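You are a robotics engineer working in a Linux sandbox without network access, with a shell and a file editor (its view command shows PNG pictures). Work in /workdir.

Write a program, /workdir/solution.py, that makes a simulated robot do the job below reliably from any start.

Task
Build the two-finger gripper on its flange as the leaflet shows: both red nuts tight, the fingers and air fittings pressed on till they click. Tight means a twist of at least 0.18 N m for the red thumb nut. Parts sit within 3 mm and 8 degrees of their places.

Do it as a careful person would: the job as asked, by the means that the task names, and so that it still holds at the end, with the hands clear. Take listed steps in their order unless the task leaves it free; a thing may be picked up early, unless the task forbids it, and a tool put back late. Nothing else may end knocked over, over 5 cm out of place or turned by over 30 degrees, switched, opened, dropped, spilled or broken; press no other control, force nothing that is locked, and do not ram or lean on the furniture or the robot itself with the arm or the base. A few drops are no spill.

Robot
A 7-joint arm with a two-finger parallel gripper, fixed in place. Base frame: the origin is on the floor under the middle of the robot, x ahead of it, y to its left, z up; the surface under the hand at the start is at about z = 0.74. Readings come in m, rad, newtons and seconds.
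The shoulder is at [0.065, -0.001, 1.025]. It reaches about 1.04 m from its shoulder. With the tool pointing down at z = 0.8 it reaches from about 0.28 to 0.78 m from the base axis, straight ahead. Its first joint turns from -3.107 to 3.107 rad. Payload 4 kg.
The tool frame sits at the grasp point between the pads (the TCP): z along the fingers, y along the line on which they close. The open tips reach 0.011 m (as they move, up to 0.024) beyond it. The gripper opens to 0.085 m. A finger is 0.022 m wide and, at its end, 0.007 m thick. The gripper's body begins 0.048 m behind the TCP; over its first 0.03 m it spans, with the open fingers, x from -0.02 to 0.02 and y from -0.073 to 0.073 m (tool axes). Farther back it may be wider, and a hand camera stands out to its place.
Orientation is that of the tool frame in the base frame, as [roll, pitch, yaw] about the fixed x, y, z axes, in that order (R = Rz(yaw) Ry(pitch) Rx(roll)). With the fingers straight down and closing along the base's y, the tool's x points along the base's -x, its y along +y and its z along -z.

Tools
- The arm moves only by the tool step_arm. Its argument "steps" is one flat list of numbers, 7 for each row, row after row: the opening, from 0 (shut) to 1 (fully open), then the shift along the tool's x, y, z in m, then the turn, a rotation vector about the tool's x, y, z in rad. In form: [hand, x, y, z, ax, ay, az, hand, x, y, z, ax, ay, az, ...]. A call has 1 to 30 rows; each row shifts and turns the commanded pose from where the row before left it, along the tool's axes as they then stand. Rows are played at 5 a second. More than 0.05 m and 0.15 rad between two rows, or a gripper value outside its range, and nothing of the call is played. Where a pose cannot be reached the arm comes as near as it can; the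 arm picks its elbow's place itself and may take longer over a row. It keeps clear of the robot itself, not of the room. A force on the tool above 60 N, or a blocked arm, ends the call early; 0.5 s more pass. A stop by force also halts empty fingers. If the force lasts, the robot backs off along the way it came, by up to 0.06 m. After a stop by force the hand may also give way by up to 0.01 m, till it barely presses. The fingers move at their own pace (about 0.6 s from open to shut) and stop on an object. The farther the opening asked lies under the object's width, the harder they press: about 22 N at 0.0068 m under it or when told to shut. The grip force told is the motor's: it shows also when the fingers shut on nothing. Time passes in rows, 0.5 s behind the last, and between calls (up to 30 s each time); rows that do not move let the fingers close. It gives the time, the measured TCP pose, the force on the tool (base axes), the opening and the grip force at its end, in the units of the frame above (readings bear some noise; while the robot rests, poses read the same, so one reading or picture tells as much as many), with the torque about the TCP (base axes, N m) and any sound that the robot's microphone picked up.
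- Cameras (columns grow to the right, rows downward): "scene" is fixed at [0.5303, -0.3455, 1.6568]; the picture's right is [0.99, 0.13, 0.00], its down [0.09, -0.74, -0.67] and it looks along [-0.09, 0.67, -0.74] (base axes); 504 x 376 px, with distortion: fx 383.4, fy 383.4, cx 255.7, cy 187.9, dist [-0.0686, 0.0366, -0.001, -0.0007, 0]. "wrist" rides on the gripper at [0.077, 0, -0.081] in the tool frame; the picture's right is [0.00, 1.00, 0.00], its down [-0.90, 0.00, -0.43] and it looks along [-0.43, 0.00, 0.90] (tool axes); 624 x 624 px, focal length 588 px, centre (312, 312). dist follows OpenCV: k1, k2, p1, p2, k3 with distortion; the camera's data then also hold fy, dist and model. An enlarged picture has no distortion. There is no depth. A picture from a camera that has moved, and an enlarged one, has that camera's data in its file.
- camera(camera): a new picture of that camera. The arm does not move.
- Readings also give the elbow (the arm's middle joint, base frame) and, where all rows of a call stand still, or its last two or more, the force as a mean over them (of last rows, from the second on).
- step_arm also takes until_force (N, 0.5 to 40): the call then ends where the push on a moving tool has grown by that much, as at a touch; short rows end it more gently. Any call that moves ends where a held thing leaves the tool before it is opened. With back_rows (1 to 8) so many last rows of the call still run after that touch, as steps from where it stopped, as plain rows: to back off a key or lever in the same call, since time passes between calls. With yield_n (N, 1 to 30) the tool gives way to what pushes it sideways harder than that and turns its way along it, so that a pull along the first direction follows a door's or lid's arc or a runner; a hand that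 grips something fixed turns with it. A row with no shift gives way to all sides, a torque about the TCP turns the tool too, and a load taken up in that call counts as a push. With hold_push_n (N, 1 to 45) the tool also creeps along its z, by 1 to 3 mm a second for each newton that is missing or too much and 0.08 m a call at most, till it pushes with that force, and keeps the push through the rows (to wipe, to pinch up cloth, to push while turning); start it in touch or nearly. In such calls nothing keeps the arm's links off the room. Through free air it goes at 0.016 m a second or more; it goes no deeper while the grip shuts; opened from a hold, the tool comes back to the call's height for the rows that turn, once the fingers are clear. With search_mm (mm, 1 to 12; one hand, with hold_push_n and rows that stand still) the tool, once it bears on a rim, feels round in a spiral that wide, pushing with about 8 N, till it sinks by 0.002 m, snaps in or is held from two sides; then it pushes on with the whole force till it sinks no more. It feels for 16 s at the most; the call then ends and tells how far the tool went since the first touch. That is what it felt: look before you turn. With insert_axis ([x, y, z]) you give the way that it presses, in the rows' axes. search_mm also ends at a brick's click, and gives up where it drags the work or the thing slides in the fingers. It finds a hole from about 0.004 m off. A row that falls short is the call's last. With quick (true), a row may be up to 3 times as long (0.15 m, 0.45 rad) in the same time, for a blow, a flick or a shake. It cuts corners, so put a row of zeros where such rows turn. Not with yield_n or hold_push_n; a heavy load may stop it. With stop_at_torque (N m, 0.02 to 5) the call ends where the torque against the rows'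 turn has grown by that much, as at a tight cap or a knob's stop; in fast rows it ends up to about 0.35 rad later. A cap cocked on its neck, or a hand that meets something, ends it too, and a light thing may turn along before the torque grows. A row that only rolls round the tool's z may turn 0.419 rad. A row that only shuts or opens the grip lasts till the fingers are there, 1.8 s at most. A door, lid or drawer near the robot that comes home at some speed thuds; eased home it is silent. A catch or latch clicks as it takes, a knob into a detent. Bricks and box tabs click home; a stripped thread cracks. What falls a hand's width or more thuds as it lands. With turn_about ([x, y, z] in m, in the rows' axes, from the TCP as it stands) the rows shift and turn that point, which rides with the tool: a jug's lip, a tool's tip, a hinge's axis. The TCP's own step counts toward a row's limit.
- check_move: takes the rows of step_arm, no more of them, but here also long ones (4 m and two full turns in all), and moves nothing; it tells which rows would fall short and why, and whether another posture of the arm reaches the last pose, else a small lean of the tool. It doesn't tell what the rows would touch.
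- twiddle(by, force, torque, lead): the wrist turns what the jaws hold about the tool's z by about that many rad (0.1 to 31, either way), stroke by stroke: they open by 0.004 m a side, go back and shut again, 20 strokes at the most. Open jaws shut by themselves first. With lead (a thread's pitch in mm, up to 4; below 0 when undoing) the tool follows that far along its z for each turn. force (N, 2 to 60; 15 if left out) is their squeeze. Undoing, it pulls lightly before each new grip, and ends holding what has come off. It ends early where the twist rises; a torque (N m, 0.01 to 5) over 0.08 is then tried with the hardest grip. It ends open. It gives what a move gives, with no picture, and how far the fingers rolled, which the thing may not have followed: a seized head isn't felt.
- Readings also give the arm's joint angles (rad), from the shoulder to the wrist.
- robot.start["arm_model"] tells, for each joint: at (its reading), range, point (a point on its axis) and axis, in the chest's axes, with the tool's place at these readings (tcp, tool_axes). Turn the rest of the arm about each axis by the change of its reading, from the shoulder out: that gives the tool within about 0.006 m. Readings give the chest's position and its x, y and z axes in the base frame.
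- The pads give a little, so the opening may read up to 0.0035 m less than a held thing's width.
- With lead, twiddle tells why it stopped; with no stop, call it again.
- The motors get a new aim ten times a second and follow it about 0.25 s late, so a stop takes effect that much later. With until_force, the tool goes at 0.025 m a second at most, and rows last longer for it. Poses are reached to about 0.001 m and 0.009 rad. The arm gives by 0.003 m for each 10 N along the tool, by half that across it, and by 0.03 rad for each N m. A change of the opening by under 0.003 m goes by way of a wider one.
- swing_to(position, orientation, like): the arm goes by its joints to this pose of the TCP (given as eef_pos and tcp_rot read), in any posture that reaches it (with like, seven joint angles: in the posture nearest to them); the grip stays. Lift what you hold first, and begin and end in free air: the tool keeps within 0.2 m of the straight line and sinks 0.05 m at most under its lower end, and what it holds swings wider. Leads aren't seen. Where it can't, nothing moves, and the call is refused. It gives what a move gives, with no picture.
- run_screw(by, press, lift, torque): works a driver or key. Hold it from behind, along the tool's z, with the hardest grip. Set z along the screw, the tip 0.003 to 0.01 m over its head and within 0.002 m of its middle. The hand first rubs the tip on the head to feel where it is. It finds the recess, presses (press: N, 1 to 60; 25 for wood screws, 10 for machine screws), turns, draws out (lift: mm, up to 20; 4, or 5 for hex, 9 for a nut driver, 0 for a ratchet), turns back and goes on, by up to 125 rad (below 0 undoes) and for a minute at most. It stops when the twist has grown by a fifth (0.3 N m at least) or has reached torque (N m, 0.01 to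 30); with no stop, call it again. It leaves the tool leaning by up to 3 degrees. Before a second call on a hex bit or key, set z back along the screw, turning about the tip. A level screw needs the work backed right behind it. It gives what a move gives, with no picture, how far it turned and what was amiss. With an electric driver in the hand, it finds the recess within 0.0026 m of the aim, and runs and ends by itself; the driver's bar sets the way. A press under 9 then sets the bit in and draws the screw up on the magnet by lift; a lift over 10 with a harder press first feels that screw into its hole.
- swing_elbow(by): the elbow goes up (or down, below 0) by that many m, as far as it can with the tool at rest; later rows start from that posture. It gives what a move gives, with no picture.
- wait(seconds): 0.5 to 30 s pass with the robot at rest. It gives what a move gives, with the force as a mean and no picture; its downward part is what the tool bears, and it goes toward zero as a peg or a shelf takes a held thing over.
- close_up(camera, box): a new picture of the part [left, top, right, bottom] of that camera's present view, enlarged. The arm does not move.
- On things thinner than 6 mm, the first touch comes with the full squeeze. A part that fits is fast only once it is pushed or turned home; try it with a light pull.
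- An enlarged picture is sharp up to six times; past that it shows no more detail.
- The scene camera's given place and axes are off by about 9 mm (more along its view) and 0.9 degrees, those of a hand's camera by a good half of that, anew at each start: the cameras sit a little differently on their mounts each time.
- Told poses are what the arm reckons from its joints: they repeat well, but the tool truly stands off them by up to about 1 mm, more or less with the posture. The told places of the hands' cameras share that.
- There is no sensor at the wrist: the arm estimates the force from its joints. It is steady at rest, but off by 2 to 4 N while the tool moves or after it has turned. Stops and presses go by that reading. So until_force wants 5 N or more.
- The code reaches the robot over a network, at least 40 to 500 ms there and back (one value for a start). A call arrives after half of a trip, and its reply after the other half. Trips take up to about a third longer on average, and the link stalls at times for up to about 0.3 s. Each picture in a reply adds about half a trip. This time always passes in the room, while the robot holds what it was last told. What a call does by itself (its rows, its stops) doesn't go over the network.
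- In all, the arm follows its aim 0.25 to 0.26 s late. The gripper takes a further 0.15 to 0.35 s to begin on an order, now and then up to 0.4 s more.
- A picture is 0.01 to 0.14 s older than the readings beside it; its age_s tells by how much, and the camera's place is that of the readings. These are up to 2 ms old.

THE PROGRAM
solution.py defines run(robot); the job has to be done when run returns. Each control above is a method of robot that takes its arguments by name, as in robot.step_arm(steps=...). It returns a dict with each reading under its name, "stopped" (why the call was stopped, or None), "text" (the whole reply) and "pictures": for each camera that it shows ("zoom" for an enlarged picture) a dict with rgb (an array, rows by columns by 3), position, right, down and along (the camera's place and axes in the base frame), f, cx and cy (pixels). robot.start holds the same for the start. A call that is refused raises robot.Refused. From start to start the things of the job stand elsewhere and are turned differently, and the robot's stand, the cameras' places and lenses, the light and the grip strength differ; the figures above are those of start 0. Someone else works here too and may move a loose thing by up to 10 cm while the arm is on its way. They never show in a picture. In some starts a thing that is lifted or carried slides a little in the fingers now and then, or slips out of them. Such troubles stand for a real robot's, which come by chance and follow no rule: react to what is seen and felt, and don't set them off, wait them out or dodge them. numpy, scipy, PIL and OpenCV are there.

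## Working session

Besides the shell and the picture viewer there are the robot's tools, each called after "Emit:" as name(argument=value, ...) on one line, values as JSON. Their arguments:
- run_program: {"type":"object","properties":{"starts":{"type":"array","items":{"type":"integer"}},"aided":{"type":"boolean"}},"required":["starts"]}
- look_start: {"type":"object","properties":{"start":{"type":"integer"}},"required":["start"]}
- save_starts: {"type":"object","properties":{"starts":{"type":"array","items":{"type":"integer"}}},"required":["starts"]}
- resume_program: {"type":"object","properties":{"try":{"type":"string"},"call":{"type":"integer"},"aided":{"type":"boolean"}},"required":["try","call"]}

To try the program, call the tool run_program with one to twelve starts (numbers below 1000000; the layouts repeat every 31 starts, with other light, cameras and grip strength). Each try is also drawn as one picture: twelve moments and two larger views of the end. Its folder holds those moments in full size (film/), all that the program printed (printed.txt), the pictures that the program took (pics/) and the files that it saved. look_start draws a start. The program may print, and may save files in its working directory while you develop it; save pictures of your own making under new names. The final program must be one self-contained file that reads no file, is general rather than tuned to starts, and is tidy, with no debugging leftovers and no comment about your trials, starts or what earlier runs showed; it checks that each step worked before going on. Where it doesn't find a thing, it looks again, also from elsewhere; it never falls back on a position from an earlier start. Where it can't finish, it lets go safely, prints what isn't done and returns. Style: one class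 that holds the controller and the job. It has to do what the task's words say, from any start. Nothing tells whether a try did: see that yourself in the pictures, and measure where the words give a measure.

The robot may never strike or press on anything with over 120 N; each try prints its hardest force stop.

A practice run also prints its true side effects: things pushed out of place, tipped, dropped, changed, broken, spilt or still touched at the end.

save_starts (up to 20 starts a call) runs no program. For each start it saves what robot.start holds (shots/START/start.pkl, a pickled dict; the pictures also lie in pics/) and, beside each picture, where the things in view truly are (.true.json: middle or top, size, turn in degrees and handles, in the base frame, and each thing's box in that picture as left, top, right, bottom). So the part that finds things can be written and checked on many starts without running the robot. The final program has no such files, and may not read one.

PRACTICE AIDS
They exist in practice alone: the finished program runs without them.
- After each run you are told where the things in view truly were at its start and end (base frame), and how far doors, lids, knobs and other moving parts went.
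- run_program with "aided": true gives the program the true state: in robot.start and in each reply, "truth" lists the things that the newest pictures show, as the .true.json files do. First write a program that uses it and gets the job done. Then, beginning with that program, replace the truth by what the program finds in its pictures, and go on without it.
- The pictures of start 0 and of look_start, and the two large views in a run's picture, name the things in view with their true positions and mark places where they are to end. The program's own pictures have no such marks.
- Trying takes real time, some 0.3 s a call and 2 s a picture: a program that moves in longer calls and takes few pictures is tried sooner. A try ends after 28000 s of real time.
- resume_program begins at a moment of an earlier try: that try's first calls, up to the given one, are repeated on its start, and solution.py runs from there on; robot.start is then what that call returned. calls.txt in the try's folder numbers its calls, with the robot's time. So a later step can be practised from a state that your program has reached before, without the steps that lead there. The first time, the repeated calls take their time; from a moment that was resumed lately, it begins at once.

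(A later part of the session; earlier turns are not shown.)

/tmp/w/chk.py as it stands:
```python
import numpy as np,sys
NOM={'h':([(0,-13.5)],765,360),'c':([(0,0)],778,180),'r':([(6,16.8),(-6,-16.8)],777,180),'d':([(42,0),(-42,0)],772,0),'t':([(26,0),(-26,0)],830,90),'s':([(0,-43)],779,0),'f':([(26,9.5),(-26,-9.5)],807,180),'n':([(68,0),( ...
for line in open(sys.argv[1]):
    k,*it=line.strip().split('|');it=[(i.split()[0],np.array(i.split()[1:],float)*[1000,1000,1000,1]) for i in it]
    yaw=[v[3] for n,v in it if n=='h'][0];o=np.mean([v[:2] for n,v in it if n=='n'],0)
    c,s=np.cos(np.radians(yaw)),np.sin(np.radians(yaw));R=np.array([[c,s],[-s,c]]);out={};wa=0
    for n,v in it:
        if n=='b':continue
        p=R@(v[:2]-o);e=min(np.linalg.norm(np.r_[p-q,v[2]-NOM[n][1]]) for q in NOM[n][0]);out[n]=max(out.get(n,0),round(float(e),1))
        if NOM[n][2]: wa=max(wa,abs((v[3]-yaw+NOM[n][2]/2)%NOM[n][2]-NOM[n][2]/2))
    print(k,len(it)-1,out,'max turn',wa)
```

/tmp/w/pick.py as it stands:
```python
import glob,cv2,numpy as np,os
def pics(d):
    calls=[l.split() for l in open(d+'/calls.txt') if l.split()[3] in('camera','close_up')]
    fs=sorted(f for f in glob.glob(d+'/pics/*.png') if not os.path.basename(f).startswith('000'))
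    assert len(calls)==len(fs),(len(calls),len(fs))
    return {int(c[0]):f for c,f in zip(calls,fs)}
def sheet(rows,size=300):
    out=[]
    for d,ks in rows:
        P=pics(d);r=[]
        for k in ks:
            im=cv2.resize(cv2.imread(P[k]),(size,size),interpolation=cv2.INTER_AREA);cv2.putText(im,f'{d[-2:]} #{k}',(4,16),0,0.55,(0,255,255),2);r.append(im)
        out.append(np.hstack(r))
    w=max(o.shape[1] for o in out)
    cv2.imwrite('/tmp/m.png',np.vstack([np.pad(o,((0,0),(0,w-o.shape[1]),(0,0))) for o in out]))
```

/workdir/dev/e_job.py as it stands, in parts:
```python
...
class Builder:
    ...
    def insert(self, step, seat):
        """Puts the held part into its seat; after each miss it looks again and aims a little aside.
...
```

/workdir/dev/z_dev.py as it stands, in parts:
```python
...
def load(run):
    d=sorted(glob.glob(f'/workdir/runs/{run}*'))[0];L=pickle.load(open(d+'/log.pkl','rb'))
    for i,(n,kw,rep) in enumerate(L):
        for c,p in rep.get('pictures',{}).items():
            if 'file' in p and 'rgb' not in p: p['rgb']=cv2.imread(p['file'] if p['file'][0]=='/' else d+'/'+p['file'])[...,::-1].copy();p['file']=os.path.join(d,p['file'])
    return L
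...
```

Emit:
run_program(starts=[28,29,30,3100,3101,3103,3105,3107,3109,3111,3113,3115])

```text
start 28: the program ran to its end; ended at 1125 s after 462 calls; force stops 0; side effects: none; picture: runs/046_start28/film.png
truly, at the start (base frame, m): gripper housing middle [0.234, 0.594, 0.749], turned -43.0 degrees; brass pinion middle [0.503, 0.469, 0.746], turned 164.0 degrees; gripper cover middle [0.742, 0.208, 0.744], turned -137.0 degrees; toothed rack middle [0.288, 0.28, 0.755], turned -180.0 degrees; dowel pin middle [0.187, 0.392, 0.75], turned -11.0 degrees; finger tip middle [0.538, 0.4, 0.749], turned 109.0 degrees; toothed rack middle [0.221, 0.334, 0.755], turned -10.0 degrees; dowel pin middle [0.302, 0.351, 0.75], turned -98.0 degrees; finger tip middle [0.519, 0.147, 0.749], turned -50.0 degrees; jaw sensor middle [0.433, 0.477, 0.757], turned -17.0 degrees; snap-on finger middle [0.463, 0.506, 0.764], turned 30.0 degrees; red thumb nut middle [0.553, 0.283, 0.747], turned -125.0 degrees; air fitting middle [0.15, 0.411, 0.754], turned -59.0 degrees; snap-on finger middle [0.616, 0.337, 0.764], turned -116.0 degrees; red thumb nut middle [0.531, 0.218, 0.747], turned -156.0 degrees; air fitting middle [0.337, 0.232, 0.754], turned 39.0 degrees
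truly, at the end (base frame, m): gripper housing middle [0.391, 0.392, 0.765], turned -45.0 degrees; gripper cover middle [0.401, 0.401, 0.778], turned -45.0 degrees; toothed rack middle [0.417, 0.409, 0.777], turned -45.0 degrees; dowel pin middle [0.371, 0.431, 0.772], turned -10.0 degrees; finger tip middle [0.419, 0.383, 0.83], turned 135.0 degrees; toothed rack middle [0.385, 0.394, 0.777], turned 135.0 degrees; dowel pin middle [0.431, 0.372, 0.772], turned -178.0 degrees; finger tip middle [0.383, 0.42, 0.83], turned -44.0 degrees; jaw sensor middle [0.37, 0.371, 0.779], turned -13.0 degrees; snap-on finger middle [0.376, 0.413, 0.807], turned 135.0 degrees; red thumb nut middle [0.449, 0.353, 0.789], turned -143.0 degrees; air fitting middle [0.394, 0.347, 0.781], turned -105.0 degrees; snap-on finger middle [0.426, 0.39, 0.807], turned -45.0 degrees; red thumb nut middle [0.353, 0.449, 0.789], turned -155.0 degrees; air fitting middle [0.346, 0.395, 0.781], turned 75.0 degrees; parts block middle [0.15, 0.482, 0.747], turned -45.0 degrees
Step 5, dowel: the fingers did not close on it

start 29: the program ran to its end; ended at 1075 s after 462 calls; force stops 0; side effects: none; picture: runs/046_start29/film.png
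truly, at the start (base frame, m): gripper housing middle [0.267, 0.56, 0.749], turned -104.0 degrees; brass pinion middle [0.597, 0.175, 0.746], turned 165.0 degrees; gripper cover middle [0.551, 0.399, 0.744], turned 129.0 degrees; toothed rack middle [0.223, 0.286, 0.755], turned -134.0 degrees; dowel pin middle [0.138, 0.53, 0.75], turned 34.0 degrees; finger tip middle [0.426, 0.461, 0.749], turned 29.0 degrees; toothed rack middle [0.151, 0.665, 0.755], turned 40.0 degrees; dowel pin middle [0.435, 0.406, 0.75], turned -58.0 degrees; finger tip middle [0.385, 0.122, 0.749], turned -156.0 degrees; jaw sensor middle [0.192, 0.305, 0.757], turned -18.0 degrees; snap-on finger middle [0.511, 0.187, 0.764], turned 134.0 degrees; red thumb nut middle [0.314, 0.254, 0.747], turned 2.0 degrees; air fitting middle [0.216, 0.34, 0.754], turned -140.0 degrees; snap-on finger middle [0.513, 0.291, 0.764], turned 50.0 degrees; red thumb nut middle [0.231, 0.236, 0.747], turned 91.0 degrees; air fitting middle [0.482, 0.234, 0.754], turned 135.0 degrees
truly, at the end (base frame, m): gripper housing middle [0.356, 0.356, 0.765], turned -45.0 degrees; gripper cover middle [0.365, 0.366, 0.778], turned -45.0 degrees; toothed rack middle [0.382, 0.373, 0.777], turned -45.0 degrees; dowel pin middle [0.335, 0.395, 0.772], turned -8.0 degrees; finger tip middle [0.348, 0.384, 0.83], turned 46.0 degrees; toothed rack middle [0.35, 0.358, 0.777], turned 135.0 degrees; finger tip middle [0.384, 0.347, 0.83], turned -135.0 degrees; jaw sensor middle [0.335, 0.335, 0.779], turned -28.0 degrees; snap-on finger middle [0.341, 0.378, 0.807], turned 135.0 degrees; red thumb nut middle [0.317, 0.414, 0.789], turned -19.0 degrees; air fitting middle [0.359, 0.311, 0.781], turned -164.0 degrees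; snap-on finger middle [0.391, 0.353, 0.807], turned -45.0 degrees; red thumb nut middle [0.414, 0.317, 0.789], turned 36.0 degrees; air fitting middle [0.311, 0.359, 0.781], turned 135.0 degrees; parts block middle [0.115, 0.447, 0.747], turned -45.0 degrees; gripper leaflet middle [0.584, 0.584, 0.873], turned -45.0 degrees
Step 9, nut: it slipped out of the fingers

start 30: the program ran to its end; ended at 1212 s after 560 calls; force stops 0; side effects: none; picture: runs/046_start30/film.png
truly, at the start (base frame, m): gripper housing middle [0.455, 0.683, 0.749], turned 137.0 degrees; brass pinion middle [0.504, 0.262, 0.746], turned 142.0 degrees; gripper cover middle [0.746, 0.329, 0.744], turned 133.0 degrees; toothed rack middle [0.613, 0.505, 0.755], turned 77.0 degrees; dowel pin middle [0.242, 0.436, 0.75], turned 71.0 degrees; finger tip middle [0.71, 0.194, 0.749], turned 158.0 degrees; toothed rack middle [0.375, 0.632, 0.755], turned 168.0 degrees; dowel pin middle [0.482, 0.554, 0.75], turned -85.0 degrees; finger tip middle [0.619, 0.261, 0.749], turned -107.0 degrees; jaw sensor middle [0.282, 0.42, 0.757], turned 104.0 degrees; snap-on finger middle [0.482, 0.309, 0.764], turned 159.0 degrees; red thumb nut middle [0.522, 0.209, 0.747], turned 83.0 degrees; air fitting middle [0.594, 0.448, 0.754], turned 132.0 degrees; snap-on finger middle [0.364, 0.328, 0.764], turned -47.0 degrees; red thumb nut middle [0.666, 0.307, 0.747], turned -76.0 degrees; air fitting middle [0.382, 0.475, 0.754], turned 54.0 degrees
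truly, at the end (base frame, m): gripper housing middle [0.533, 0.392, 0.765], turned -45.0 degrees; gripper cover middle [0.543, 0.401, 0.778], turned 135.0 degrees; toothed rack middle [0.527, 0.394, 0.777], turned 135.0 degrees; dowel pin middle [0.513, 0.431, 0.772], turned 57.0 degrees; finger tip middle [0.561, 0.383, 0.83], turned -135.0 degrees; toothed rack middle [0.559, 0.409, 0.777], turned -45.0 degrees; dowel pin middle [0.572, 0.372, 0.772], turned -98.0 degrees; finger tip middle [0.524, 0.42, 0.83], turned -45.0 degrees; jaw sensor middle [0.512, 0.371, 0.779], turned 101.0 degrees; snap-on finger middle [0.518, 0.413, 0.807], turned 135.0 degrees; red thumb nut middle [0.494, 0.449, 0.789], turned 57.0 degrees; air fitting middle [0.536, 0.347, 0.781], turned 135.0 degrees; snap-on finger middle [0.568, 0.39, 0.807], turned -45.0 degrees; red thumb nut middle [0.59, 0.353, 0.789], turned -111.0 degrees; air fitting middle [0.488, 0.395, 0.781], turned 75.0 degrees; parts block middle [0.291, 0.482, 0.747], turned -45.0 degrees

start 3100: the program ran to its end; ended at 997 s after 417 calls; force stops 0; side effects: none; picture: runs/046_start3100/film.png
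truly, at the start (base frame, m): gripper housing middle [0.35, 0.61, 0.749], turned -160.0 degrees; brass pinion middle [0.401, 0.318, 0.746], turned -93.0 degrees; gripper cover middle [0.857, 0.272, 0.744], turned -10.0 degrees; toothed rack middle [0.572, 0.198, 0.755], turned -81.0 degrees; dowel pin middle [0.526, 0.474, 0.75], turned 74.0 degrees; finger tip middle [0.338, 0.337, 0.749], turned -126.0 degrees; toothed rack middle [0.359, 0.443, 0.755], turned -89.0 degrees; dowel pin middle [0.169, 0.438, 0.75], turned -6.0 degrees; finger tip middle [0.581, 0.119, 0.749], turned -127.0 degrees; jaw sensor middle [0.517, 0.581, 0.757], turned -27.0 degrees; snap-on finger middle [0.379, 0.261, 0.764], turned -121.0 degrees; red thumb nut middle [0.425, 0.228, 0.747], turned 40.0 degrees; air fitting middle [0.132, 0.515, 0.754], turned -109.0 degrees; snap-on finger middle [0.593, 0.43, 0.764], turned 171.0 degrees; red thumb nut middle [0.627, 0.242, 0.747], turned -171.0 degrees; air fitting middle [0.454, 0.274, 0.754], turned 84.0 degrees
truly, at the end (base frame, m): gripper housing middle [0.497, 0.357, 0.765], turned -45.0 degrees; gripper cover middle [0.507, 0.366, 0.778], turned 135.0 degrees; toothed rack middle [0.491, 0.359, 0.777], turned 135.0 degrees; dowel pin middle [0.537, 0.337, 0.772], turned 60.0 degrees; finger tip middle [0.526, 0.348, 0.83], turned -135.0 degrees; toothed rack middle [0.523, 0.374, 0.777], turned -45.0 degrees; dowel pin middle [0.477, 0.396, 0.772], turned -33.0 degrees; finger tip middle [0.488, 0.385, 0.83], turned -135.0 degrees; jaw sensor middle [0.476, 0.335, 0.779], turned -21.0 degrees; snap-on finger middle [0.532, 0.354, 0.807], turned -44.0 degrees; red thumb nut middle [0.555, 0.317, 0.789], turned 5.0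 degrees; air fitting middle [0.501, 0.312, 0.781], turned -165.0 degrees; snap-on finger middle [0.482, 0.378, 0.807], turned 136.0 degrees; red thumb nut middle [0.459, 0.414, 0.789], turned 171.0 degrees; air fitting middle [0.452, 0.36, 0.781], turned 135.0 degrees; parts block middle [0.256, 0.447, 0.747], turned -45.0 degrees

start 3101: the program ran to its end; ended at 1273 s after 513 calls; force stops 0; side effects: none; picture: runs/046_start3101/film.png
truly, at the start (base frame, m): gripper housing middle [0.165, 0.577, 0.749], turned -64.0 degrees; brass pinion middle [0.648, 0.087, 0.746], turned -7.0 degrees; gripper cover middle [0.612, 0.291, 0.744], turned -59.0 degrees; toothed rack middle [0.321, 0.231, 0.755], turned -58.0 degrees; dowel pin middle [0.253, 0.473, 0.75], turned -91.0 degrees; finger tip middle [0.593, 0.099, 0.749], turned 35.0 degrees; toothed rack middle [0.336, 0.56, 0.755], turned 169.0 degrees; finger tip middle [0.451, 0.064, 0.749], turned 164.0 degrees; jaw sensor middle [0.296, 0.495, 0.757], turned 140.0 degrees; snap-on finger middle [0.366, 0.129, 0.764], turned 144.0 degrees; red thumb nut middle [0.439, 0.182, 0.747], turned 74.0 degrees; air fitting middle [0.227, 0.308, 0.754], turned -102.0 degrees; snap-on finger middle [0.496, 0.13, 0.764], turned 69.0 degrees; red thumb nut middle [0.512, 0.427, 0.747], turned -96.0 degrees; air fitting middle [0.095, 0.404, 0.754], turned 153.0 degrees; parts block middle [0.115, 0.447, 0.747], turned -45.0 degrees
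truly, at the end (base frame, m): gripper housing middle [0.356, 0.357, 0.765], turned -45.0 degrees; gripper cover middle [0.366, 0.366, 0.778], turned -45.0 degrees; toothed rack middle [0.349, 0.358, 0.777], turned 134.0 degrees; dowel pin middle [0.336, 0.396, 0.772], turned -119.0 degrees; finger tip middle [0.347, 0.385, 0.83], turned 46.0 degrees; toothed rack middle [0.382, 0.374, 0.777], turned -45.0 degrees; dowel pin middle [0.395, 0.336, 0.772], turned -57.0 degrees; finger tip middle [0.384, 0.348, 0.83], turned -135.0 degrees; jaw sensor middle [0.335, 0.336, 0.779], turned 130.0 degrees; snap-on finger middle [0.341, 0.378, 0.807], turned 135.0 degrees; red thumb nut middle [0.414, 0.317, 0.789], turned 57.0 degrees; air fitting middle [0.311, 0.36, 0.781], turned -105.0 degrees; snap-on finger middle [0.391, 0.355, 0.807], turned -45.0 degrees; red thumb nut middle [0.317, 0.414, 0.789], turned -120.0 degrees; air fitting middle [0.359, 0.312, 0.781], turned 135.0 degrees; parts block middle [0.115, 0.447, 0.747], turned -45.0 degrees
Step 1, housing: it slipped out of the fingers
Step 9, nut: the fingers did not close on it

start 3103: the program ran to its end; ended at 1033 s after 439 calls; force stops 0; side effects: none; picture: runs/046_start3103/film.png
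truly, at the start (base frame, m): gripper housing middle [0.385, 0.607, 0.749], turned -164.0 degrees; brass pinion middle [0.368, 0.447, 0.746], turned 50.0 degrees; gripper cover middle [0.643, 0.026, 0.744], turned -60.0 degrees; toothed rack middle [0.531, 0.554, 0.755], turned -116.0 degrees; dowel pin middle [0.421, 0.316, 0.75], turned 160.0 degrees; finger tip middle [0.673, 0.425, 0.749], turned 17.0 degrees; toothed rack middle [0.313, 0.494, 0.755], turned -76.0 degrees; dowel pin middle [0.355, 0.331, 0.75], turned -76.0 degrees; finger tip middle [0.75, 0.193, 0.749], turned -148.0 degrees; jaw sensor middle [0.453, 0.171, 0.757], turned -42.0 degrees; snap-on finger middle [0.551, 0.489, 0.764], turned 43.0 degrees; red thumb nut middle [0.504, 0.227, 0.747], turned -73.0 degrees; air fitting middle [0.364, 0.256, 0.754], turned 128.0 degrees; snap-on finger middle [0.749, 0.049, 0.764], turned -143.0 degrees; red thumb nut middle [0.685, 0.362, 0.747], turned -97.0 degrees; air fitting middle [0.241, 0.548, 0.754], turned 82.0 degrees
truly, at the end (base frame, m): gripper housing middle [0.497, 0.356, 0.765], turned -45.0 degrees; gripper cover middle [0.507, 0.366, 0.778], turned -45.0 degrees; toothed rack middle [0.524, 0.373, 0.777], turned -45.0 degrees; dowel pin middle [0.477, 0.396, 0.772], turned 158.0 degrees; finger tip middle [0.489, 0.385, 0.83], turned 45.0 degrees; toothed rack middle [0.491, 0.359, 0.777], turned 135.0 degrees; dowel pin middle [0.537, 0.336, 0.772], turned -89.0 degrees; finger tip middle [0.526, 0.347, 0.83], turned -135.0 degrees; jaw sensor middle [0.477, 0.336, 0.779], turned -11.0 degrees; snap-on finger middle [0.482, 0.378, 0.807], turned 135.0 degrees; red thumb nut middle [0.555, 0.317, 0.789], turned -110.0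 degrees; air fitting middle [0.501, 0.312, 0.781], turned 135.0 degrees; snap-on finger middle [0.533, 0.354, 0.807], turned -45.0 degrees; red thumb nut middle [0.459, 0.414, 0.789], turned -123.0 degrees; air fitting middle [0.452, 0.359, 0.781], turned 75.0 degrees; parts block middle [0.256, 0.447, 0.747], turned -45.0 degrees

start 3105: the program ran to its end; ended at 1181 s after 420 calls; force stops 0; side effects: none; picture: runs/046_start3105/film.png
truly, at the start (base frame, m): gripper housing middle [0.357, 0.636, 0.749], turned 59.0 degrees; brass pinion middle [0.289, 0.257, 0.746], turned 19.0 degrees; gripper cover middle [0.701, 0.218, 0.744], turned 39.0 degrees; toothed rack middle [0.275, 0.479, 0.755], turned 106.0 degrees; finger tip middle [0.349, 0.296, 0.749], turned 30.0 degrees; toothed rack middle [0.456, 0.549, 0.755], turned 12.0 degrees; finger tip middle [0.611, 0.383, 0.749], turned -124.0 degrees; jaw sensor middle [0.47, 0.176, 0.757], turned -144.0 degrees; snap-on finger middle [0.536, 0.382, 0.764], turned -23.0 degrees; red thumb nut middle [0.645, 0.012, 0.747], turned 118.0 degrees; air fitting middle [0.413, 0.139, 0.754], turned 1.0 degrees; snap-on finger middle [0.392, 0.215, 0.764], turned 85.0 degrees; red thumb nut middle [0.598, 0.143, 0.747], turned -102.0 degrees; air fitting middle [0.529, 0.494, 0.754], turned 133.0 degrees
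truly, at the end (base frame, m): gripper housing middle [0.462, 0.321, 0.765], turned -45.0 degrees; gripper cover middle [0.472, 0.33, 0.778], turned -45.0 degrees; toothed rack middle [0.488, 0.338, 0.777], turned -44.0 degrees; dowel pin middle [0.442, 0.36, 0.772], turned 98.0 degrees; finger tip middle [0.491, 0.312, 0.83], turned 46.0 degrees; toothed rack middle [0.456, 0.322, 0.777], turned 135.0 degrees; dowel pin middle [0.502, 0.301, 0.772], turned 99.0 degrees; finger tip middle [0.454, 0.348, 0.83], turned -134.0 degrees; jaw sensor middle [0.441, 0.3, 0.779], turned -124.0 degrees; snap-on finger middle [0.497, 0.319, 0.807], turned -44.0 degrees; red thumb nut middle [0.424, 0.378, 0.789], turned 131.0 degrees; air fitting middle [0.466, 0.276, 0.781], turned 15.0 degrees; snap-on finger middle [0.447, 0.342, 0.807], turned 136.0 degrees; red thumb nut middle [0.52, 0.282, 0.789], turned -122.0 degrees; air fitting middle [0.417, 0.324, 0.781], turned -165.0 degrees; parts block middle [0.221, 0.412, 0.747], turned -45.0 degrees

start 3107: the program ran to its end; ended at 1050 s after 441 calls; force stops 0; side effects: none; picture: runs/046_start3107/film.png
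truly, at the start (base frame, m): gripper housing middle [0.272, 0.599, 0.749], turned -29.0 degrees; brass pinion middle [0.491, 0.52, 0.746], turned 50.0 degrees; gripper cover middle [0.655, 0.245, 0.744], turned -54.0 degrees; toothed rack middle [0.273, 0.359, 0.755], turned -72.0 degrees; dowel pin middle [0.262, 0.307, 0.75], turned -131.0 degrees; finger tip middle [0.42, 0.184, 0.749], turned 4.0 degrees; toothed rack middle [0.156, 0.566, 0.755], turned 140.0 degrees; dowel pin middle [0.009, 0.532, 0.75], turned 14.0 degrees; finger tip middle [0.508, 0.144, 0.749], turned 115.0 degrees; jaw sensor middle [0.221, 0.334, 0.757], turned 146.0 degrees; snap-on finger middle [0.567, 0.343, 0.764], turned 159.0 degrees; red thumb nut middle [0.552, 0.178, 0.747], turned 114.0 degrees; air fitting middle [0.345, 0.675, 0.754], turned -77.0 degrees; snap-on finger middle [0.482, 0.223, 0.764], turned -49.0 degrees; red thumb nut middle [0.358, 0.264, 0.747], turned -153.0 degrees; air fitting middle [0.443, 0.487, 0.754], turned 55.0 degrees
truly, at the end (base frame, m): gripper housing middle [0.392, 0.392, 0.765], turned -45.0 degrees; gripper cover middle [0.401, 0.401, 0.778], turned -45.0 degrees; toothed rack middle [0.385, 0.394, 0.777], turned 135.0 degrees; dowel pin middle [0.371, 0.431, 0.772], turned -145.0 degrees; finger tip middle [0.383, 0.421, 0.83], turned 46.0 degrees; toothed rack middle [0.418, 0.408, 0.777], turned -45.0 degrees; finger tip middle [0.42, 0.383, 0.83], turned 135.0 degrees; jaw sensor middle [0.37, 0.371, 0.779], turned 135.0 degrees; snap-on finger middle [0.376, 0.414, 0.807], turned 135.0 degrees; red thumb nut middle [0.449, 0.353, 0.789], turned 115.0 degrees; air fitting middle [0.347, 0.395, 0.781], turned -105.0 degrees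; snap-on finger middle [0.427, 0.389, 0.807], turned -45.0 degrees; red thumb nut middle [0.353, 0.449, 0.789], turned 177.0 degrees; air fitting middle [0.395, 0.347, 0.781], turned 75.0 degrees; parts block middle [0.15, 0.482, 0.747], turned -45.0 degrees; gripper leaflet middle [0.617, 0.629, 0.873], turned -44.0 degrees

start 3109: the program ran to its end; ended at 1023 s after 429 calls; force stops 0; side effects: none; picture: runs/046_start3109/film.png
truly, at the start (base frame, m): gripper housing middle [0.379, 0.49, 0.749], turned 53.0 degrees; brass pinion middle [0.663, 0.272, 0.746], turned -162.0 degrees; gripper cover middle [0.718, 0.097, 0.744], turned -106.0 degrees; toothed rack middle [0.267, 0.551, 0.755], turned -112.0 degrees; dowel pin middle [0.171, 0.388, 0.75], turned 53.0 degrees; finger tip middle [0.463, 0.196, 0.749], turned 83.0 degrees; toothed rack middle [0.543, 0.412, 0.755], turned -42.0 degrees; dowel pin middle [0.247, 0.498, 0.75], turned -128.0 degrees; finger tip middle [0.555, 0.045, 0.749], turned 172.0 degrees; jaw sensor middle [0.365, 0.327, 0.757], turned -72.0 degrees; snap-on finger middle [0.394, 0.251, 0.764], turned 80.0 degrees; red thumb nut middle [0.603, 0.253, 0.747], turned -175.0 degrees; air fitting middle [0.364, 0.677, 0.754], turned 130.0 degrees; snap-on finger middle [0.477, 0.111, 0.764], turned -17.0 degrees; red thumb nut middle [0.591, 0.348, 0.747], turned 90.0 degrees; air fitting middle [0.389, 0.181, 0.754], turned -111.0 degrees
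truly, at the end (base frame, m): gripper housing middle [0.463, 0.321, 0.765], turned -45.0 degrees; gripper cover middle [0.472, 0.331, 0.778], turned 135.0 degrees; toothed rack middle [0.488, 0.339, 0.777], turned -45.0 degrees; dowel pin middle [0.502, 0.301, 0.772], turned 16.0 degrees; finger tip middle [0.454, 0.349, 0.83], turned 135.0 degrees; toothed rack middle [0.456, 0.323, 0.777], turned 135.0 degrees; dowel pin middle [0.442, 0.36, 0.772], turned -148.0 degrees; finger tip middle [0.49, 0.313, 0.83], turned -135.0 degrees; jaw sensor middle [0.442, 0.3, 0.779], turned -72.0 degrees; snap-on finger middle [0.447, 0.342, 0.807], turned 135.0 degrees; red thumb nut middle [0.52, 0.282, 0.789], turned 154.0 degrees; air fitting middle [0.418, 0.324, 0.781], turned 75.0 degrees; snap-on finger middle [0.497, 0.32, 0.807], turned -45.0 degrees; red thumb nut middle [0.424, 0.378, 0.789], turned 69.0 degrees; air fitting middle [0.466, 0.276, 0.781], turned -105.0 degrees; parts block middle [0.221, 0.412, 0.747], turned -45.0 degrees

start 3111: the program ran to its end; ended at 1217 s after 542 calls; force stops 0; side effects: none; picture: runs/046_start3111/film.png
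truly, at the start (base frame, m): gripper housing middle [0.446, 0.574, 0.749], turned 55.0 degrees; brass pinion middle [0.786, 0.337, 0.746], turned -139.0 degrees; gripper cover middle [0.85, 0.235, 0.744], turned -24.0 degrees; toothed rack middle [0.432, 0.277, 0.755], turned -122.0 degrees; dowel pin middle [0.289, 0.368, 0.75], turned -82.0 degrees; finger tip middle [0.551, 0.218, 0.749], turned 15.0 degrees; toothed rack middle [0.496, 0.263, 0.755], turned 13.0 degrees; dowel pin middle [0.297, 0.551, 0.75], turned 20.0 degrees; finger tip middle [0.697, 0.293, 0.749], turned 0.0 degrees; jaw sensor middle [0.227, 0.469, 0.757], turned 130.0 degrees; snap-on finger middle [0.611, 0.205, 0.764], turned 142.0 degrees; red thumb nut middle [0.766, 0.149, 0.747], turned 85.0 degrees; air fitting middle [0.649, 0.468, 0.754], turned 79.0 degrees; snap-on finger middle [0.679, 0.206, 0.764], turned 18.0 degrees; red thumb nut middle [0.588, 0.067, 0.747], turned 31.0 degrees; air fitting middle [0.501, 0.448, 0.754], turned -111.0 degrees
truly, at the end (base frame, m): gripper housing middle [0.568, 0.357, 0.765], turned -45.0 degrees; gripper cover middle [0.578, 0.366, 0.778], turned 135.0 degrees; toothed rack middle [0.563, 0.358, 0.777], turned 135.0 degrees; dowel pin middle [0.608, 0.336, 0.772], turned -95.0 degrees; finger tip middle [0.561, 0.384, 0.83], turned 45.0 degrees; toothed rack middle [0.594, 0.373, 0.777], turned -45.0 degrees; dowel pin middle [0.549, 0.396, 0.772], turned 9.0 degrees; finger tip middle [0.597, 0.347, 0.83], turned 46.0 degrees; jaw sensor middle [0.548, 0.336, 0.779], turned 105.0 degrees; snap-on finger middle [0.554, 0.378, 0.807], turned 135.0 degrees; red thumb nut middle [0.53, 0.414, 0.789], turned 87.0 degrees; air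 fitting middle [0.572, 0.312, 0.781], turned 75.0 degrees; snap-on finger middle [0.603, 0.354, 0.807], turned -45.0 degrees; red thumb nut middle [0.626, 0.317, 0.789], turned 5.0 degrees; air fitting middle [0.523, 0.36, 0.781], turned 75.0 degrees; parts block middle [0.327, 0.447, 0.747], turned -45.0 degrees
Step 12, tip: the fingers did not close on it
Step 15, fitting: the fingers did not close on it

start 3113: the program ran to its end; ended at 1058 s after 453 calls; force stops 0; side effects: none; picture: runs/046_start3113/film.png
truly, at the start (base frame, m): gripper housing middle [0.448, 0.485, 0.749], turned 45.0 degrees; brass pinion middle [0.584, 0.436, 0.746], turned -16.0 degrees; gripper cover middle [0.781, 0.24, 0.744], turned -52.0 degrees; toothed rack middle [0.507, 0.149, 0.755], turned -72.0 degrees; dowel pin middle [0.555, 0.565, 0.75], turned 14.0 degrees; finger tip middle [0.623, 0.154, 0.749], turned -82.0 degrees; toothed rack middle [0.386, 0.295, 0.755], turned -145.0 degrees; dowel pin middle [0.494, 0.233, 0.75], turned 151.0 degrees; finger tip middle [0.825, 0.347, 0.749], turned 34.0 degrees; jaw sensor middle [0.355, 0.497, 0.757], turned -165.0 degrees; snap-on finger middle [0.562, 0.169, 0.764], turned 54.0 degrees; red thumb nut middle [0.665, 0.403, 0.747], turned 22.0 degrees; air fitting middle [0.391, 0.557, 0.754], turned 43.0 degrees; snap-on finger middle [0.643, 0.228, 0.764], turned 75.0 degrees; red thumb nut middle [0.712, 0.095, 0.747], turned -45.0 degrees; air fitting middle [0.412, 0.225, 0.754], turned -80.0 degrees
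truly, at the end (base frame, m): gripper housing middle [0.532, 0.321, 0.765], turned -45.0 degrees; gripper cover middle [0.542, 0.33, 0.778], turned 135.0 degrees; toothed rack middle [0.526, 0.322, 0.777], turned 135.0 degrees; dowel pin middle [0.512, 0.36, 0.772], turned 15.0 degrees; finger tip middle [0.562, 0.311, 0.83], turned -45.0 degrees; toothed rack middle [0.559, 0.337, 0.777], turned -45.0 degrees; dowel pin middle [0.572, 0.3, 0.772], turned 156.0 degrees; finger tip middle [0.525, 0.348, 0.83], turned -45.0 degrees; jaw sensor middle [0.512, 0.299, 0.779], turned -170.0 degrees; snap-on finger middle [0.568, 0.318, 0.807], turned -45.0 degrees; red thumb nut middle [0.494, 0.378, 0.789], turned 9.0 degrees; air fitting middle [0.536, 0.276, 0.781], turned 15.0 degrees; snap-on finger middle [0.518, 0.342, 0.807], turned 136.0 degrees; red thumb nut middle [0.59, 0.282, 0.789], turned -64.0 degrees; air fitting middle [0.487, 0.324, 0.781], turned -45.0 degrees; parts block middle [0.291, 0.412, 0.747], turned -45.0 degrees

start 3115: the program ran to its end; ended at 1165 s after 518 calls; force stops 0; side effects: none; picture: runs/046_start3115/film.png
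truly, at the start (base frame, m): gripper housing middle [0.414, 0.57, 0.749], turned 47.0 degrees; brass pinion middle [0.512, 0.165, 0.746], turned 87.0 degrees; gripper cover middle [0.847, 0.263, 0.744], turned 123.0 degrees; toothed rack middle [0.428, 0.47, 0.755], turned 28.0 degrees; dowel pin middle [0.167, 0.535, 0.75], turned -16.0 degrees; finger tip middle [0.41, 0.255, 0.749], turned -33.0 degrees; toothed rack middle [0.559, 0.499, 0.755], turned -7.0 degrees; dowel pin middle [0.387, 0.42, 0.75], turned -76.0 degrees; finger tip middle [0.713, 0.342, 0.749], turned 149.0 degrees; jaw sensor middle [0.186, 0.439, 0.757], turned 62.0 degrees; snap-on finger middle [0.658, 0.354, 0.764], turned 123.0 degrees; red thumb nut middle [0.722, 0.053, 0.747], turned 76.0 degrees; air fitting middle [0.288, 0.495, 0.754], turned 38.0 degrees; snap-on finger middle [0.422, 0.178, 0.764], turned -131.0 degrees; red thumb nut middle [0.594, 0.236, 0.747], turned 70.0 degrees; air fitting middle [0.279, 0.347, 0.754], turned 166.0 degrees
truly, at the end (base frame, m): gripper housing middle [0.498, 0.356, 0.765], turned -45.0 degrees; gripper cover middle [0.507, 0.366, 0.778], turned -45.0 degrees; toothed rack middle [0.523, 0.374, 0.777], turned -45.0 degrees; dowel pin middle [0.537, 0.336, 0.772], turned -57.0 degrees; finger tip middle [0.526, 0.348, 0.83], turned -45.0 degrees; toothed rack middle [0.491, 0.359, 0.777], turned 135.0 degrees; dowel pin middle [0.478, 0.395, 0.772], turned -79.0 degrees; finger tip middle [0.489, 0.384, 0.83], turned 135.0 degrees; jaw sensor middle [0.477, 0.336, 0.779], turned 37.0 degrees; snap-on finger middle [0.482, 0.378, 0.807], turned 135.0 degrees; red thumb nut middle [0.555, 0.317, 0.789], turned 58.0 degrees; air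 fitting middle [0.501, 0.312, 0.781], turned 15.0 degrees; snap-on finger middle [0.532, 0.355, 0.807], turned -45.0 degrees; red thumb nut middle [0.459, 0.414, 0.789], turned 52.0 degrees; air fitting middle [0.453, 0.36, 0.781], turned 135.0 degrees; parts block middle [0.256, 0.447, 0.747], turned -45.0 degrees
Step 5, dowel: the fingers did not close on it
```

```bash
cd /tmp/w; cat > ends3.txt <<'E'
28|h .391 .392 .765 -45|c .401 .401 .778 -45|r .417 .409 .777 -45|d .371 .431 .772 0|t .419 .383 .83 135|r .385 .394 .777 135|d .431 .372 .772 0|t .383 .42 .83 -44|s .37 .371 .779 0|f .376 .413 .807 135|n .449 .353 .789 0|a .394 .347 .781 -105|f .426 .39 .807 -45|n .353 .449 .789 0|a .346 .395 .781 75|b .15 .482 .747 -45
29|h .356 .356 .765 -45|c .365 .366 .778 -45|r .382 .373 .777 -45|d .335 .395 .772 0|t .348 .384 .83 46|r .35 .358 .777 135|t .384 .347 .83 -135|s .335 .335 .779 0|f .341 .378 .807 135|n .317 .414 .789 0|a .359 .311 .781 -164|f .391 .353 .807 -45|n .414 .317 .789 0|a .311 .359 .781 135|b .115 .447 .747 -45
30|h .533 .392 .765 -45|c .543 .401 .778 135|r .527 .394 .777 135|d .513 .431 .772 0|t .561 .383 .83 -135|r .559 .409 .777 -45|d .572 .372 .772 0|t .524 .42 .83 -45|s .512 .371 .779 0|f .518 .413 .807 135|n .494 .449 .789 0|a .536 .347 .781 135|f .568 .39 .807 -45|n .59 .353 .789 0|a .488 .395 .781 75|b .291 .482 .747 -45
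3100|h .497 .357 .765 -45|c .507 .366 .778 135|r .491 .359 .777 135|d .537 .337 .772 0|t .526 .348 .83 -135|r .523 .374 .777 -45|d .477 .396 .772 0|t .488 .385 .83 -135|s .476 .335 .779 0|f .532 .354 .807 -44|n .555 .317 .789 0|a .501 .312 .781 -165|f .482 .378 .807 136|n .459 .414 .789 0|a .452 .36 .781 135|b .256 .447 .747 -45
3101|h .356 .357 .765 -45|c .366 .366 .778 -45|r .349 .358 .777 134|d .336 .396 .772 0|t .347 .385 .83 46|r .382 .374 .777 -45|d .395 .336 .772 0|t .384 .348 .83 -135|s .335 .336 .779 0|f .341 .378 .807 135|n .414 .317 .789 0|a .311 .36 .781 -105|f .391 .355 .807 -45|n .317 .414 .789 0|a .359 .312 .781 135|b .115 .447 .747 -45
3103|h .497 .356 .765 -45|c .507 .366 .778 -45|r .524 .373 .777 -45|d .477 .396 .772 0|t .489 .385 .83 45|r .491 .359 .777 135|d .537 .336 .772 0|t .526 .347 .83 -135|s .477 .336 .779 0|f .482 .378 .807 135|n .555 .317 .789 0|a .501 .312 .781 135|f .533 .354 .807 -45|n .459 .414 .789 0|a .452 .359 .781 75|b .256 .447 .747 -45
3105|h .462 .321 .765 -45|c .472 .33 .778 -45|r .488 .338 .777 -44|d .442 .36 .772 0|t .491 .312 .83 46|r .456 .322 .777 135|d .502 .301 .772 0|t .454 .348 .83 -134|s .441 .3 .779 0|f .497 .319 .807 -44|n .424 .378 .789 0|a .466 .276 .781 15|f .447 .342 .807 136|n .52 .282 .789 0|a .417 .324 .781 -165|b .221 .412 .747 -45
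3107|h .392 .392 .765 -45|c .401 .401 .778 -45|r .385 .394 .777 135|d .371 .431 .772 0|t .383 .421 .83 46|r .418 .408 .777 -45|t .42 .383 .83 135|s .37 .371 .779 0|f .376 .414 .807 135|n .449 .353 .789 0|a .347 .395 .781 -105|f .427 .389 .807 -45|n .353 .449 .789 0|a .395 .347 .781 75|b .15 .482 .747 -45
3109|h .463 .321 .765 -45|c .472 .331 .778 135|r .488 .339 .777 -45|d .502 .301 .772 0|t .454 .349 .83 135|r .456 .323 .777 135|d .442 .36 .772 0|t .49 .313 .83 -135|s .442 .3 .779 0|f .447 .342 .807 135|n .52 .282 .789 0|a .418 .324 .781 75|f .497 .32 .807 -45|n .424 .378 .789 0|a .466 .276 .781 -105|b .221 .412 .747 -45
3111|h .568 .357 .765 -45|c .578 .366 .778 135|r .563 .358 .777 135|d .608 .336 .772 0|t .561 .384 .83 45|r .594 .373 .777 -45|d .549 .396 .772 0|t .597 .347 .83 46|s .548 .336 .779 0|f .554 .378 .807 135|n .53 .414 .789 0|a .572 .312 .781 75|f .603 .354 .807 -45|n .626 .317 .789 0|a .523 .36 .781 75|b .327 .447 .747 -45
3113|h .532 .321 .765 -45|c .542 .33 .778 135|r .526 .322 .777 135|d .512 .36 .772 0|t .562 .311 .83 -45|r .559 .337 .777 -45|d .572 .3 .772 0|t .525 .348 .83 -45|s .512 .299 .779 0|f .568 .318 .807 -45|n .494 .378 .789 0|a .536 .276 .781 15|f .518 .342 .807 136|n .59 .282 .789 0|a .487 .324 .781 -45|b .291 .412 .747 -45
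3115|h .498 .356 .765 -45|c .507 .366 .778 -45|r .523 .374 .777 -45|d .537 .336 .772 0|t .526 .348 .83 -45|r .491 .359 .777 135|d .478 .395 .772 0|t .489 .384 .83 135|s .477 .336 .779 0|f .482 .378 .807 135|n .555 .317 .789 0|a .501 .312 .781 15|f .532 .355 .807 -45|n .459 .414 .789 0|a .453 .36 .781 135|b .256 .447 .747 -45
E
python chk.py ends3.txt; cd /workdir/runs; python - <<'E'
import sys;sys.path.insert(0,'/tmp/w')
from pick import *
import json
tiles=[]
for s in [28,29,30,3100,3101,3103,3105,3107,3109,3111,3113,3115]:
    d=f'046_start{s}';P=pics(d)
    calls={int(l.split()[0]):l.split()[3] for l in open(d+'/calls.txt')}
    last=[k for k in P if calls[k]=='camera'][-1]
    im=cv2.imread(P[last])[60:480,60:564].copy();im=cv2.resize(im,(420,350),interpolation=cv2.INTER_AREA)
    cv2.putText(im,str(s),(4,18),0,0.6,(0,0,255),2);tiles.append(im)
cv2.imwrite('/tmp/m.png',np.vstack([np.hstack(tiles[i:i+4]) for i in (0,4,8)]))
# missed grips: the last close look before each later survey and the first after it
for s in [28,3101,3111,3115]:
    d=f'046_start{s}';L=[(int(l.split()[0]),l.split()[3]) for l in open(d+'/calls.txt') if l.split()[3] in('camera','close_up')]
    runs=[];i=0
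    while i<len(L):
        j=i
        while j<len(L) and L[j][1]=='camera': j+=1
        if j-i>=10: runs.append([k for k,_ in L[max(0,i-2):j]])
        i=j+1
    print(s,runs[1:])
E
```

```text
28 15 {'h': 0.7, 'c': 0, 'r': 0.6, 'd': 0.8, 't': 0.7, 's': 0.7, 'f': 0.7, 'n': 0.1, 'a': 0.8} max turn 1.0
29 14 {'h': 0.1, 'c': 0.7, 'r': 0.6, 'd': 0.8, 't': 0.9, 's': 0.1, 'f': 1.0, 'n': 0.6, 'a': 0.1} max turn 1.0
30 15 {'h': 0.8, 'c': 1.0, 'r': 1.3, 'd': 0.8, 't': 0.7, 's': 0.6, 'f': 1.2, 'n': 0.1, 'a': 0.6} max turn 0
3100 15 {'h': 1.1, 'c': 0.5, 'r': 1.1, 'd': 1.2, 't': 1.3, 's': 0.6, 'f': 0.8, 'n': 0.4, 'a': 1.0} max turn 1.0
3101 15 {'h': 1.0, 'c': 0.7, 'r': 0.9, 'd': 0.8, 't': 1.1, 's': 0.9, 'f': 1.2, 'n': 0.6, 'a': 1.0} max turn 1.0
3103 15 {'h': 0.5, 'c': 0.5, 'r': 1.1, 'd': 0.9, 't': 1.2, 's': 1.0, 'f': 0.9, 'n': 0.4, 'a': 1.0} max turn 0
3105 15 {'h': 0.7, 'c': 0, 'r': 0.4, 'd': 0.8, 't': 0.7, 's': 0.7, 'f': 0.7, 'n': 0.1, 'a': 0.7} max turn 1.0
3107 14 {'h': 0.8, 'c': 0, 'r': 1.1, 'd': 0.4, 't': 1.7, 's': 0.7, 'f': 1.3, 'n': 0.1, 'a': 0.6} max turn 1.0
3109 15 {'h': 0.8, 'c': 1.0, 'r': 1.4, 'd': 0.8, 't': 1.4, 's': 0.6, 'f': 1.7, 'n': 0.1, 'a': 0.6} max turn 0
3111 15 {'h': 1.1, 'c': 0.5, 'r': 1.1, 'd': 1.1, 't': 1.4, 's': 1.0, 'f': 1.4, 'n': 0.4, 'a': 1.0} max turn 1.0
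3113 15 {'h': 0.7, 'c': 0, 'r': 1.1, 'd': 0.4, 't': 1.7, 's': 0.7, 'f': 1.2, 'n': 0.1, 'a': 0.7} max turn 1.0
3115 15 {'h': 0.5, 'c': 0.5, 'r': 1.1, 'd': 0.7, 't': 1.1, 's': 1.0, 'f': 1.2, 'n': 0.4, 'a': 1.0} max turn 0
28 [[145, 146, 154, 157, 160, 163, 166, 169, 172, 175, 178, 181, 184]]
3101 [[272, 273, 281, 284, 287, 290, 293, 296, 299, 302, 305, 308, 311]]
3111 [[311, 312, 320, 323, 326, 329, 332, 335, 338, 341, 344, 347, 350], [429, 430, 438, 441, 444, 447, 450, 453, 456, 459, 462, 465, 468]]
3115 [[159, 160, 168, 171, 174, 177, 180, 183, 186, 189, 192, 195, 198], [234, 235, 238, 247, 250, 253, 256, 259, 262, 265, 268, 271, 274, 277, 284, 291, 294]]
```

View /tmp/m.png

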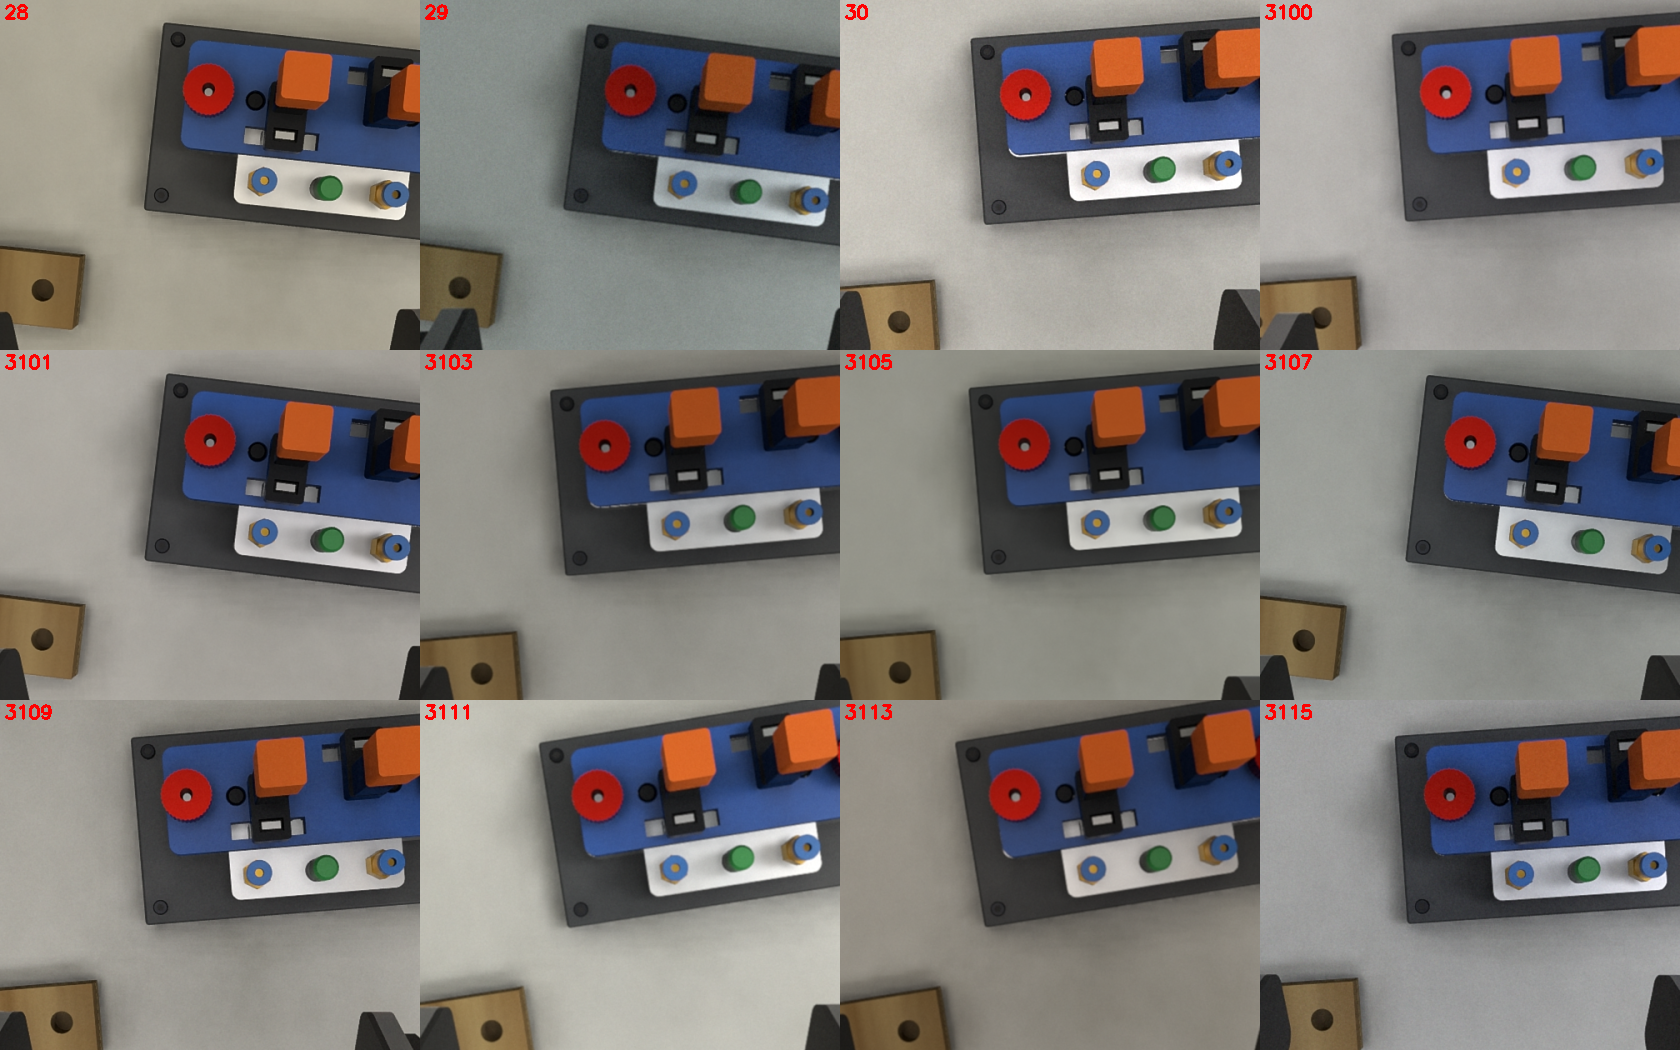

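```bash
cd /workdir/runs; python - <<'E'
import sys;sys.path.insert(0,'/tmp/w')
from pick import *
import json
rows=[]
for s in (29,3107):
    d=f'046_start{s}';P=pics(d);calls={int(l.split()[0]):l.split()[3] for l in open(d+'/calls.txt')}
    tw=[k for k in calls if calls[k]=='twiddle']
    cams=[k for k in P if calls[k]=='camera']
    rows.append((d,[min(k for k in cams if k>tw[-1]),[k for k in cams if k>tw[-1]][1]]))
rows=[rows[0],rows[1],('046_start28',[145,184]),('046_start3101',[272,311]),('046_start3111',[311,350]),('046_start3111',[429,468]),('046_start3115',[159,198]),('046_start3115',[238,277])]
sheet(rows,380);a=cv2.imread('/tmp/m.png')
cv2.imwrite('/tmp/m.png',np.vstack([np.hstack([a[i*760:i*760+380],a[i*760+380:i*760+760]]) for i in range(4)]))
for d,ks in rows[2:]:
    P=pics(d);o=[]
    for k in ks:
        j=json.load(open(P[k][:-3]+'json'));p,al=np.array(j['position']),np.array(j['along']);o.append(np.round((p+al*(0.75-p[2])/al[2])[:2],3).tolist())
    print(d,ks,'looks at',o)
E
```

```text
046_start28 [145, 184] looks at [[0.301, 0.35], [0.235, 0.395]]
046_start3101 [272, 311] looks at [[0.511, 0.428], [0.461, 0.457]]
046_start3111 [311, 350] looks at [[0.55, 0.218], [0.696, 0.292]]
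046_start3111 [429, 468] looks at [[0.502, 0.446], [0.503, 0.448]]
046_start3115 [159, 198] looks at [[0.168, 0.531], [0.222, 0.597]]
046_start3115 [238, 277] looks at [[0.855, 0.264], [0.857, 0.218]]
```

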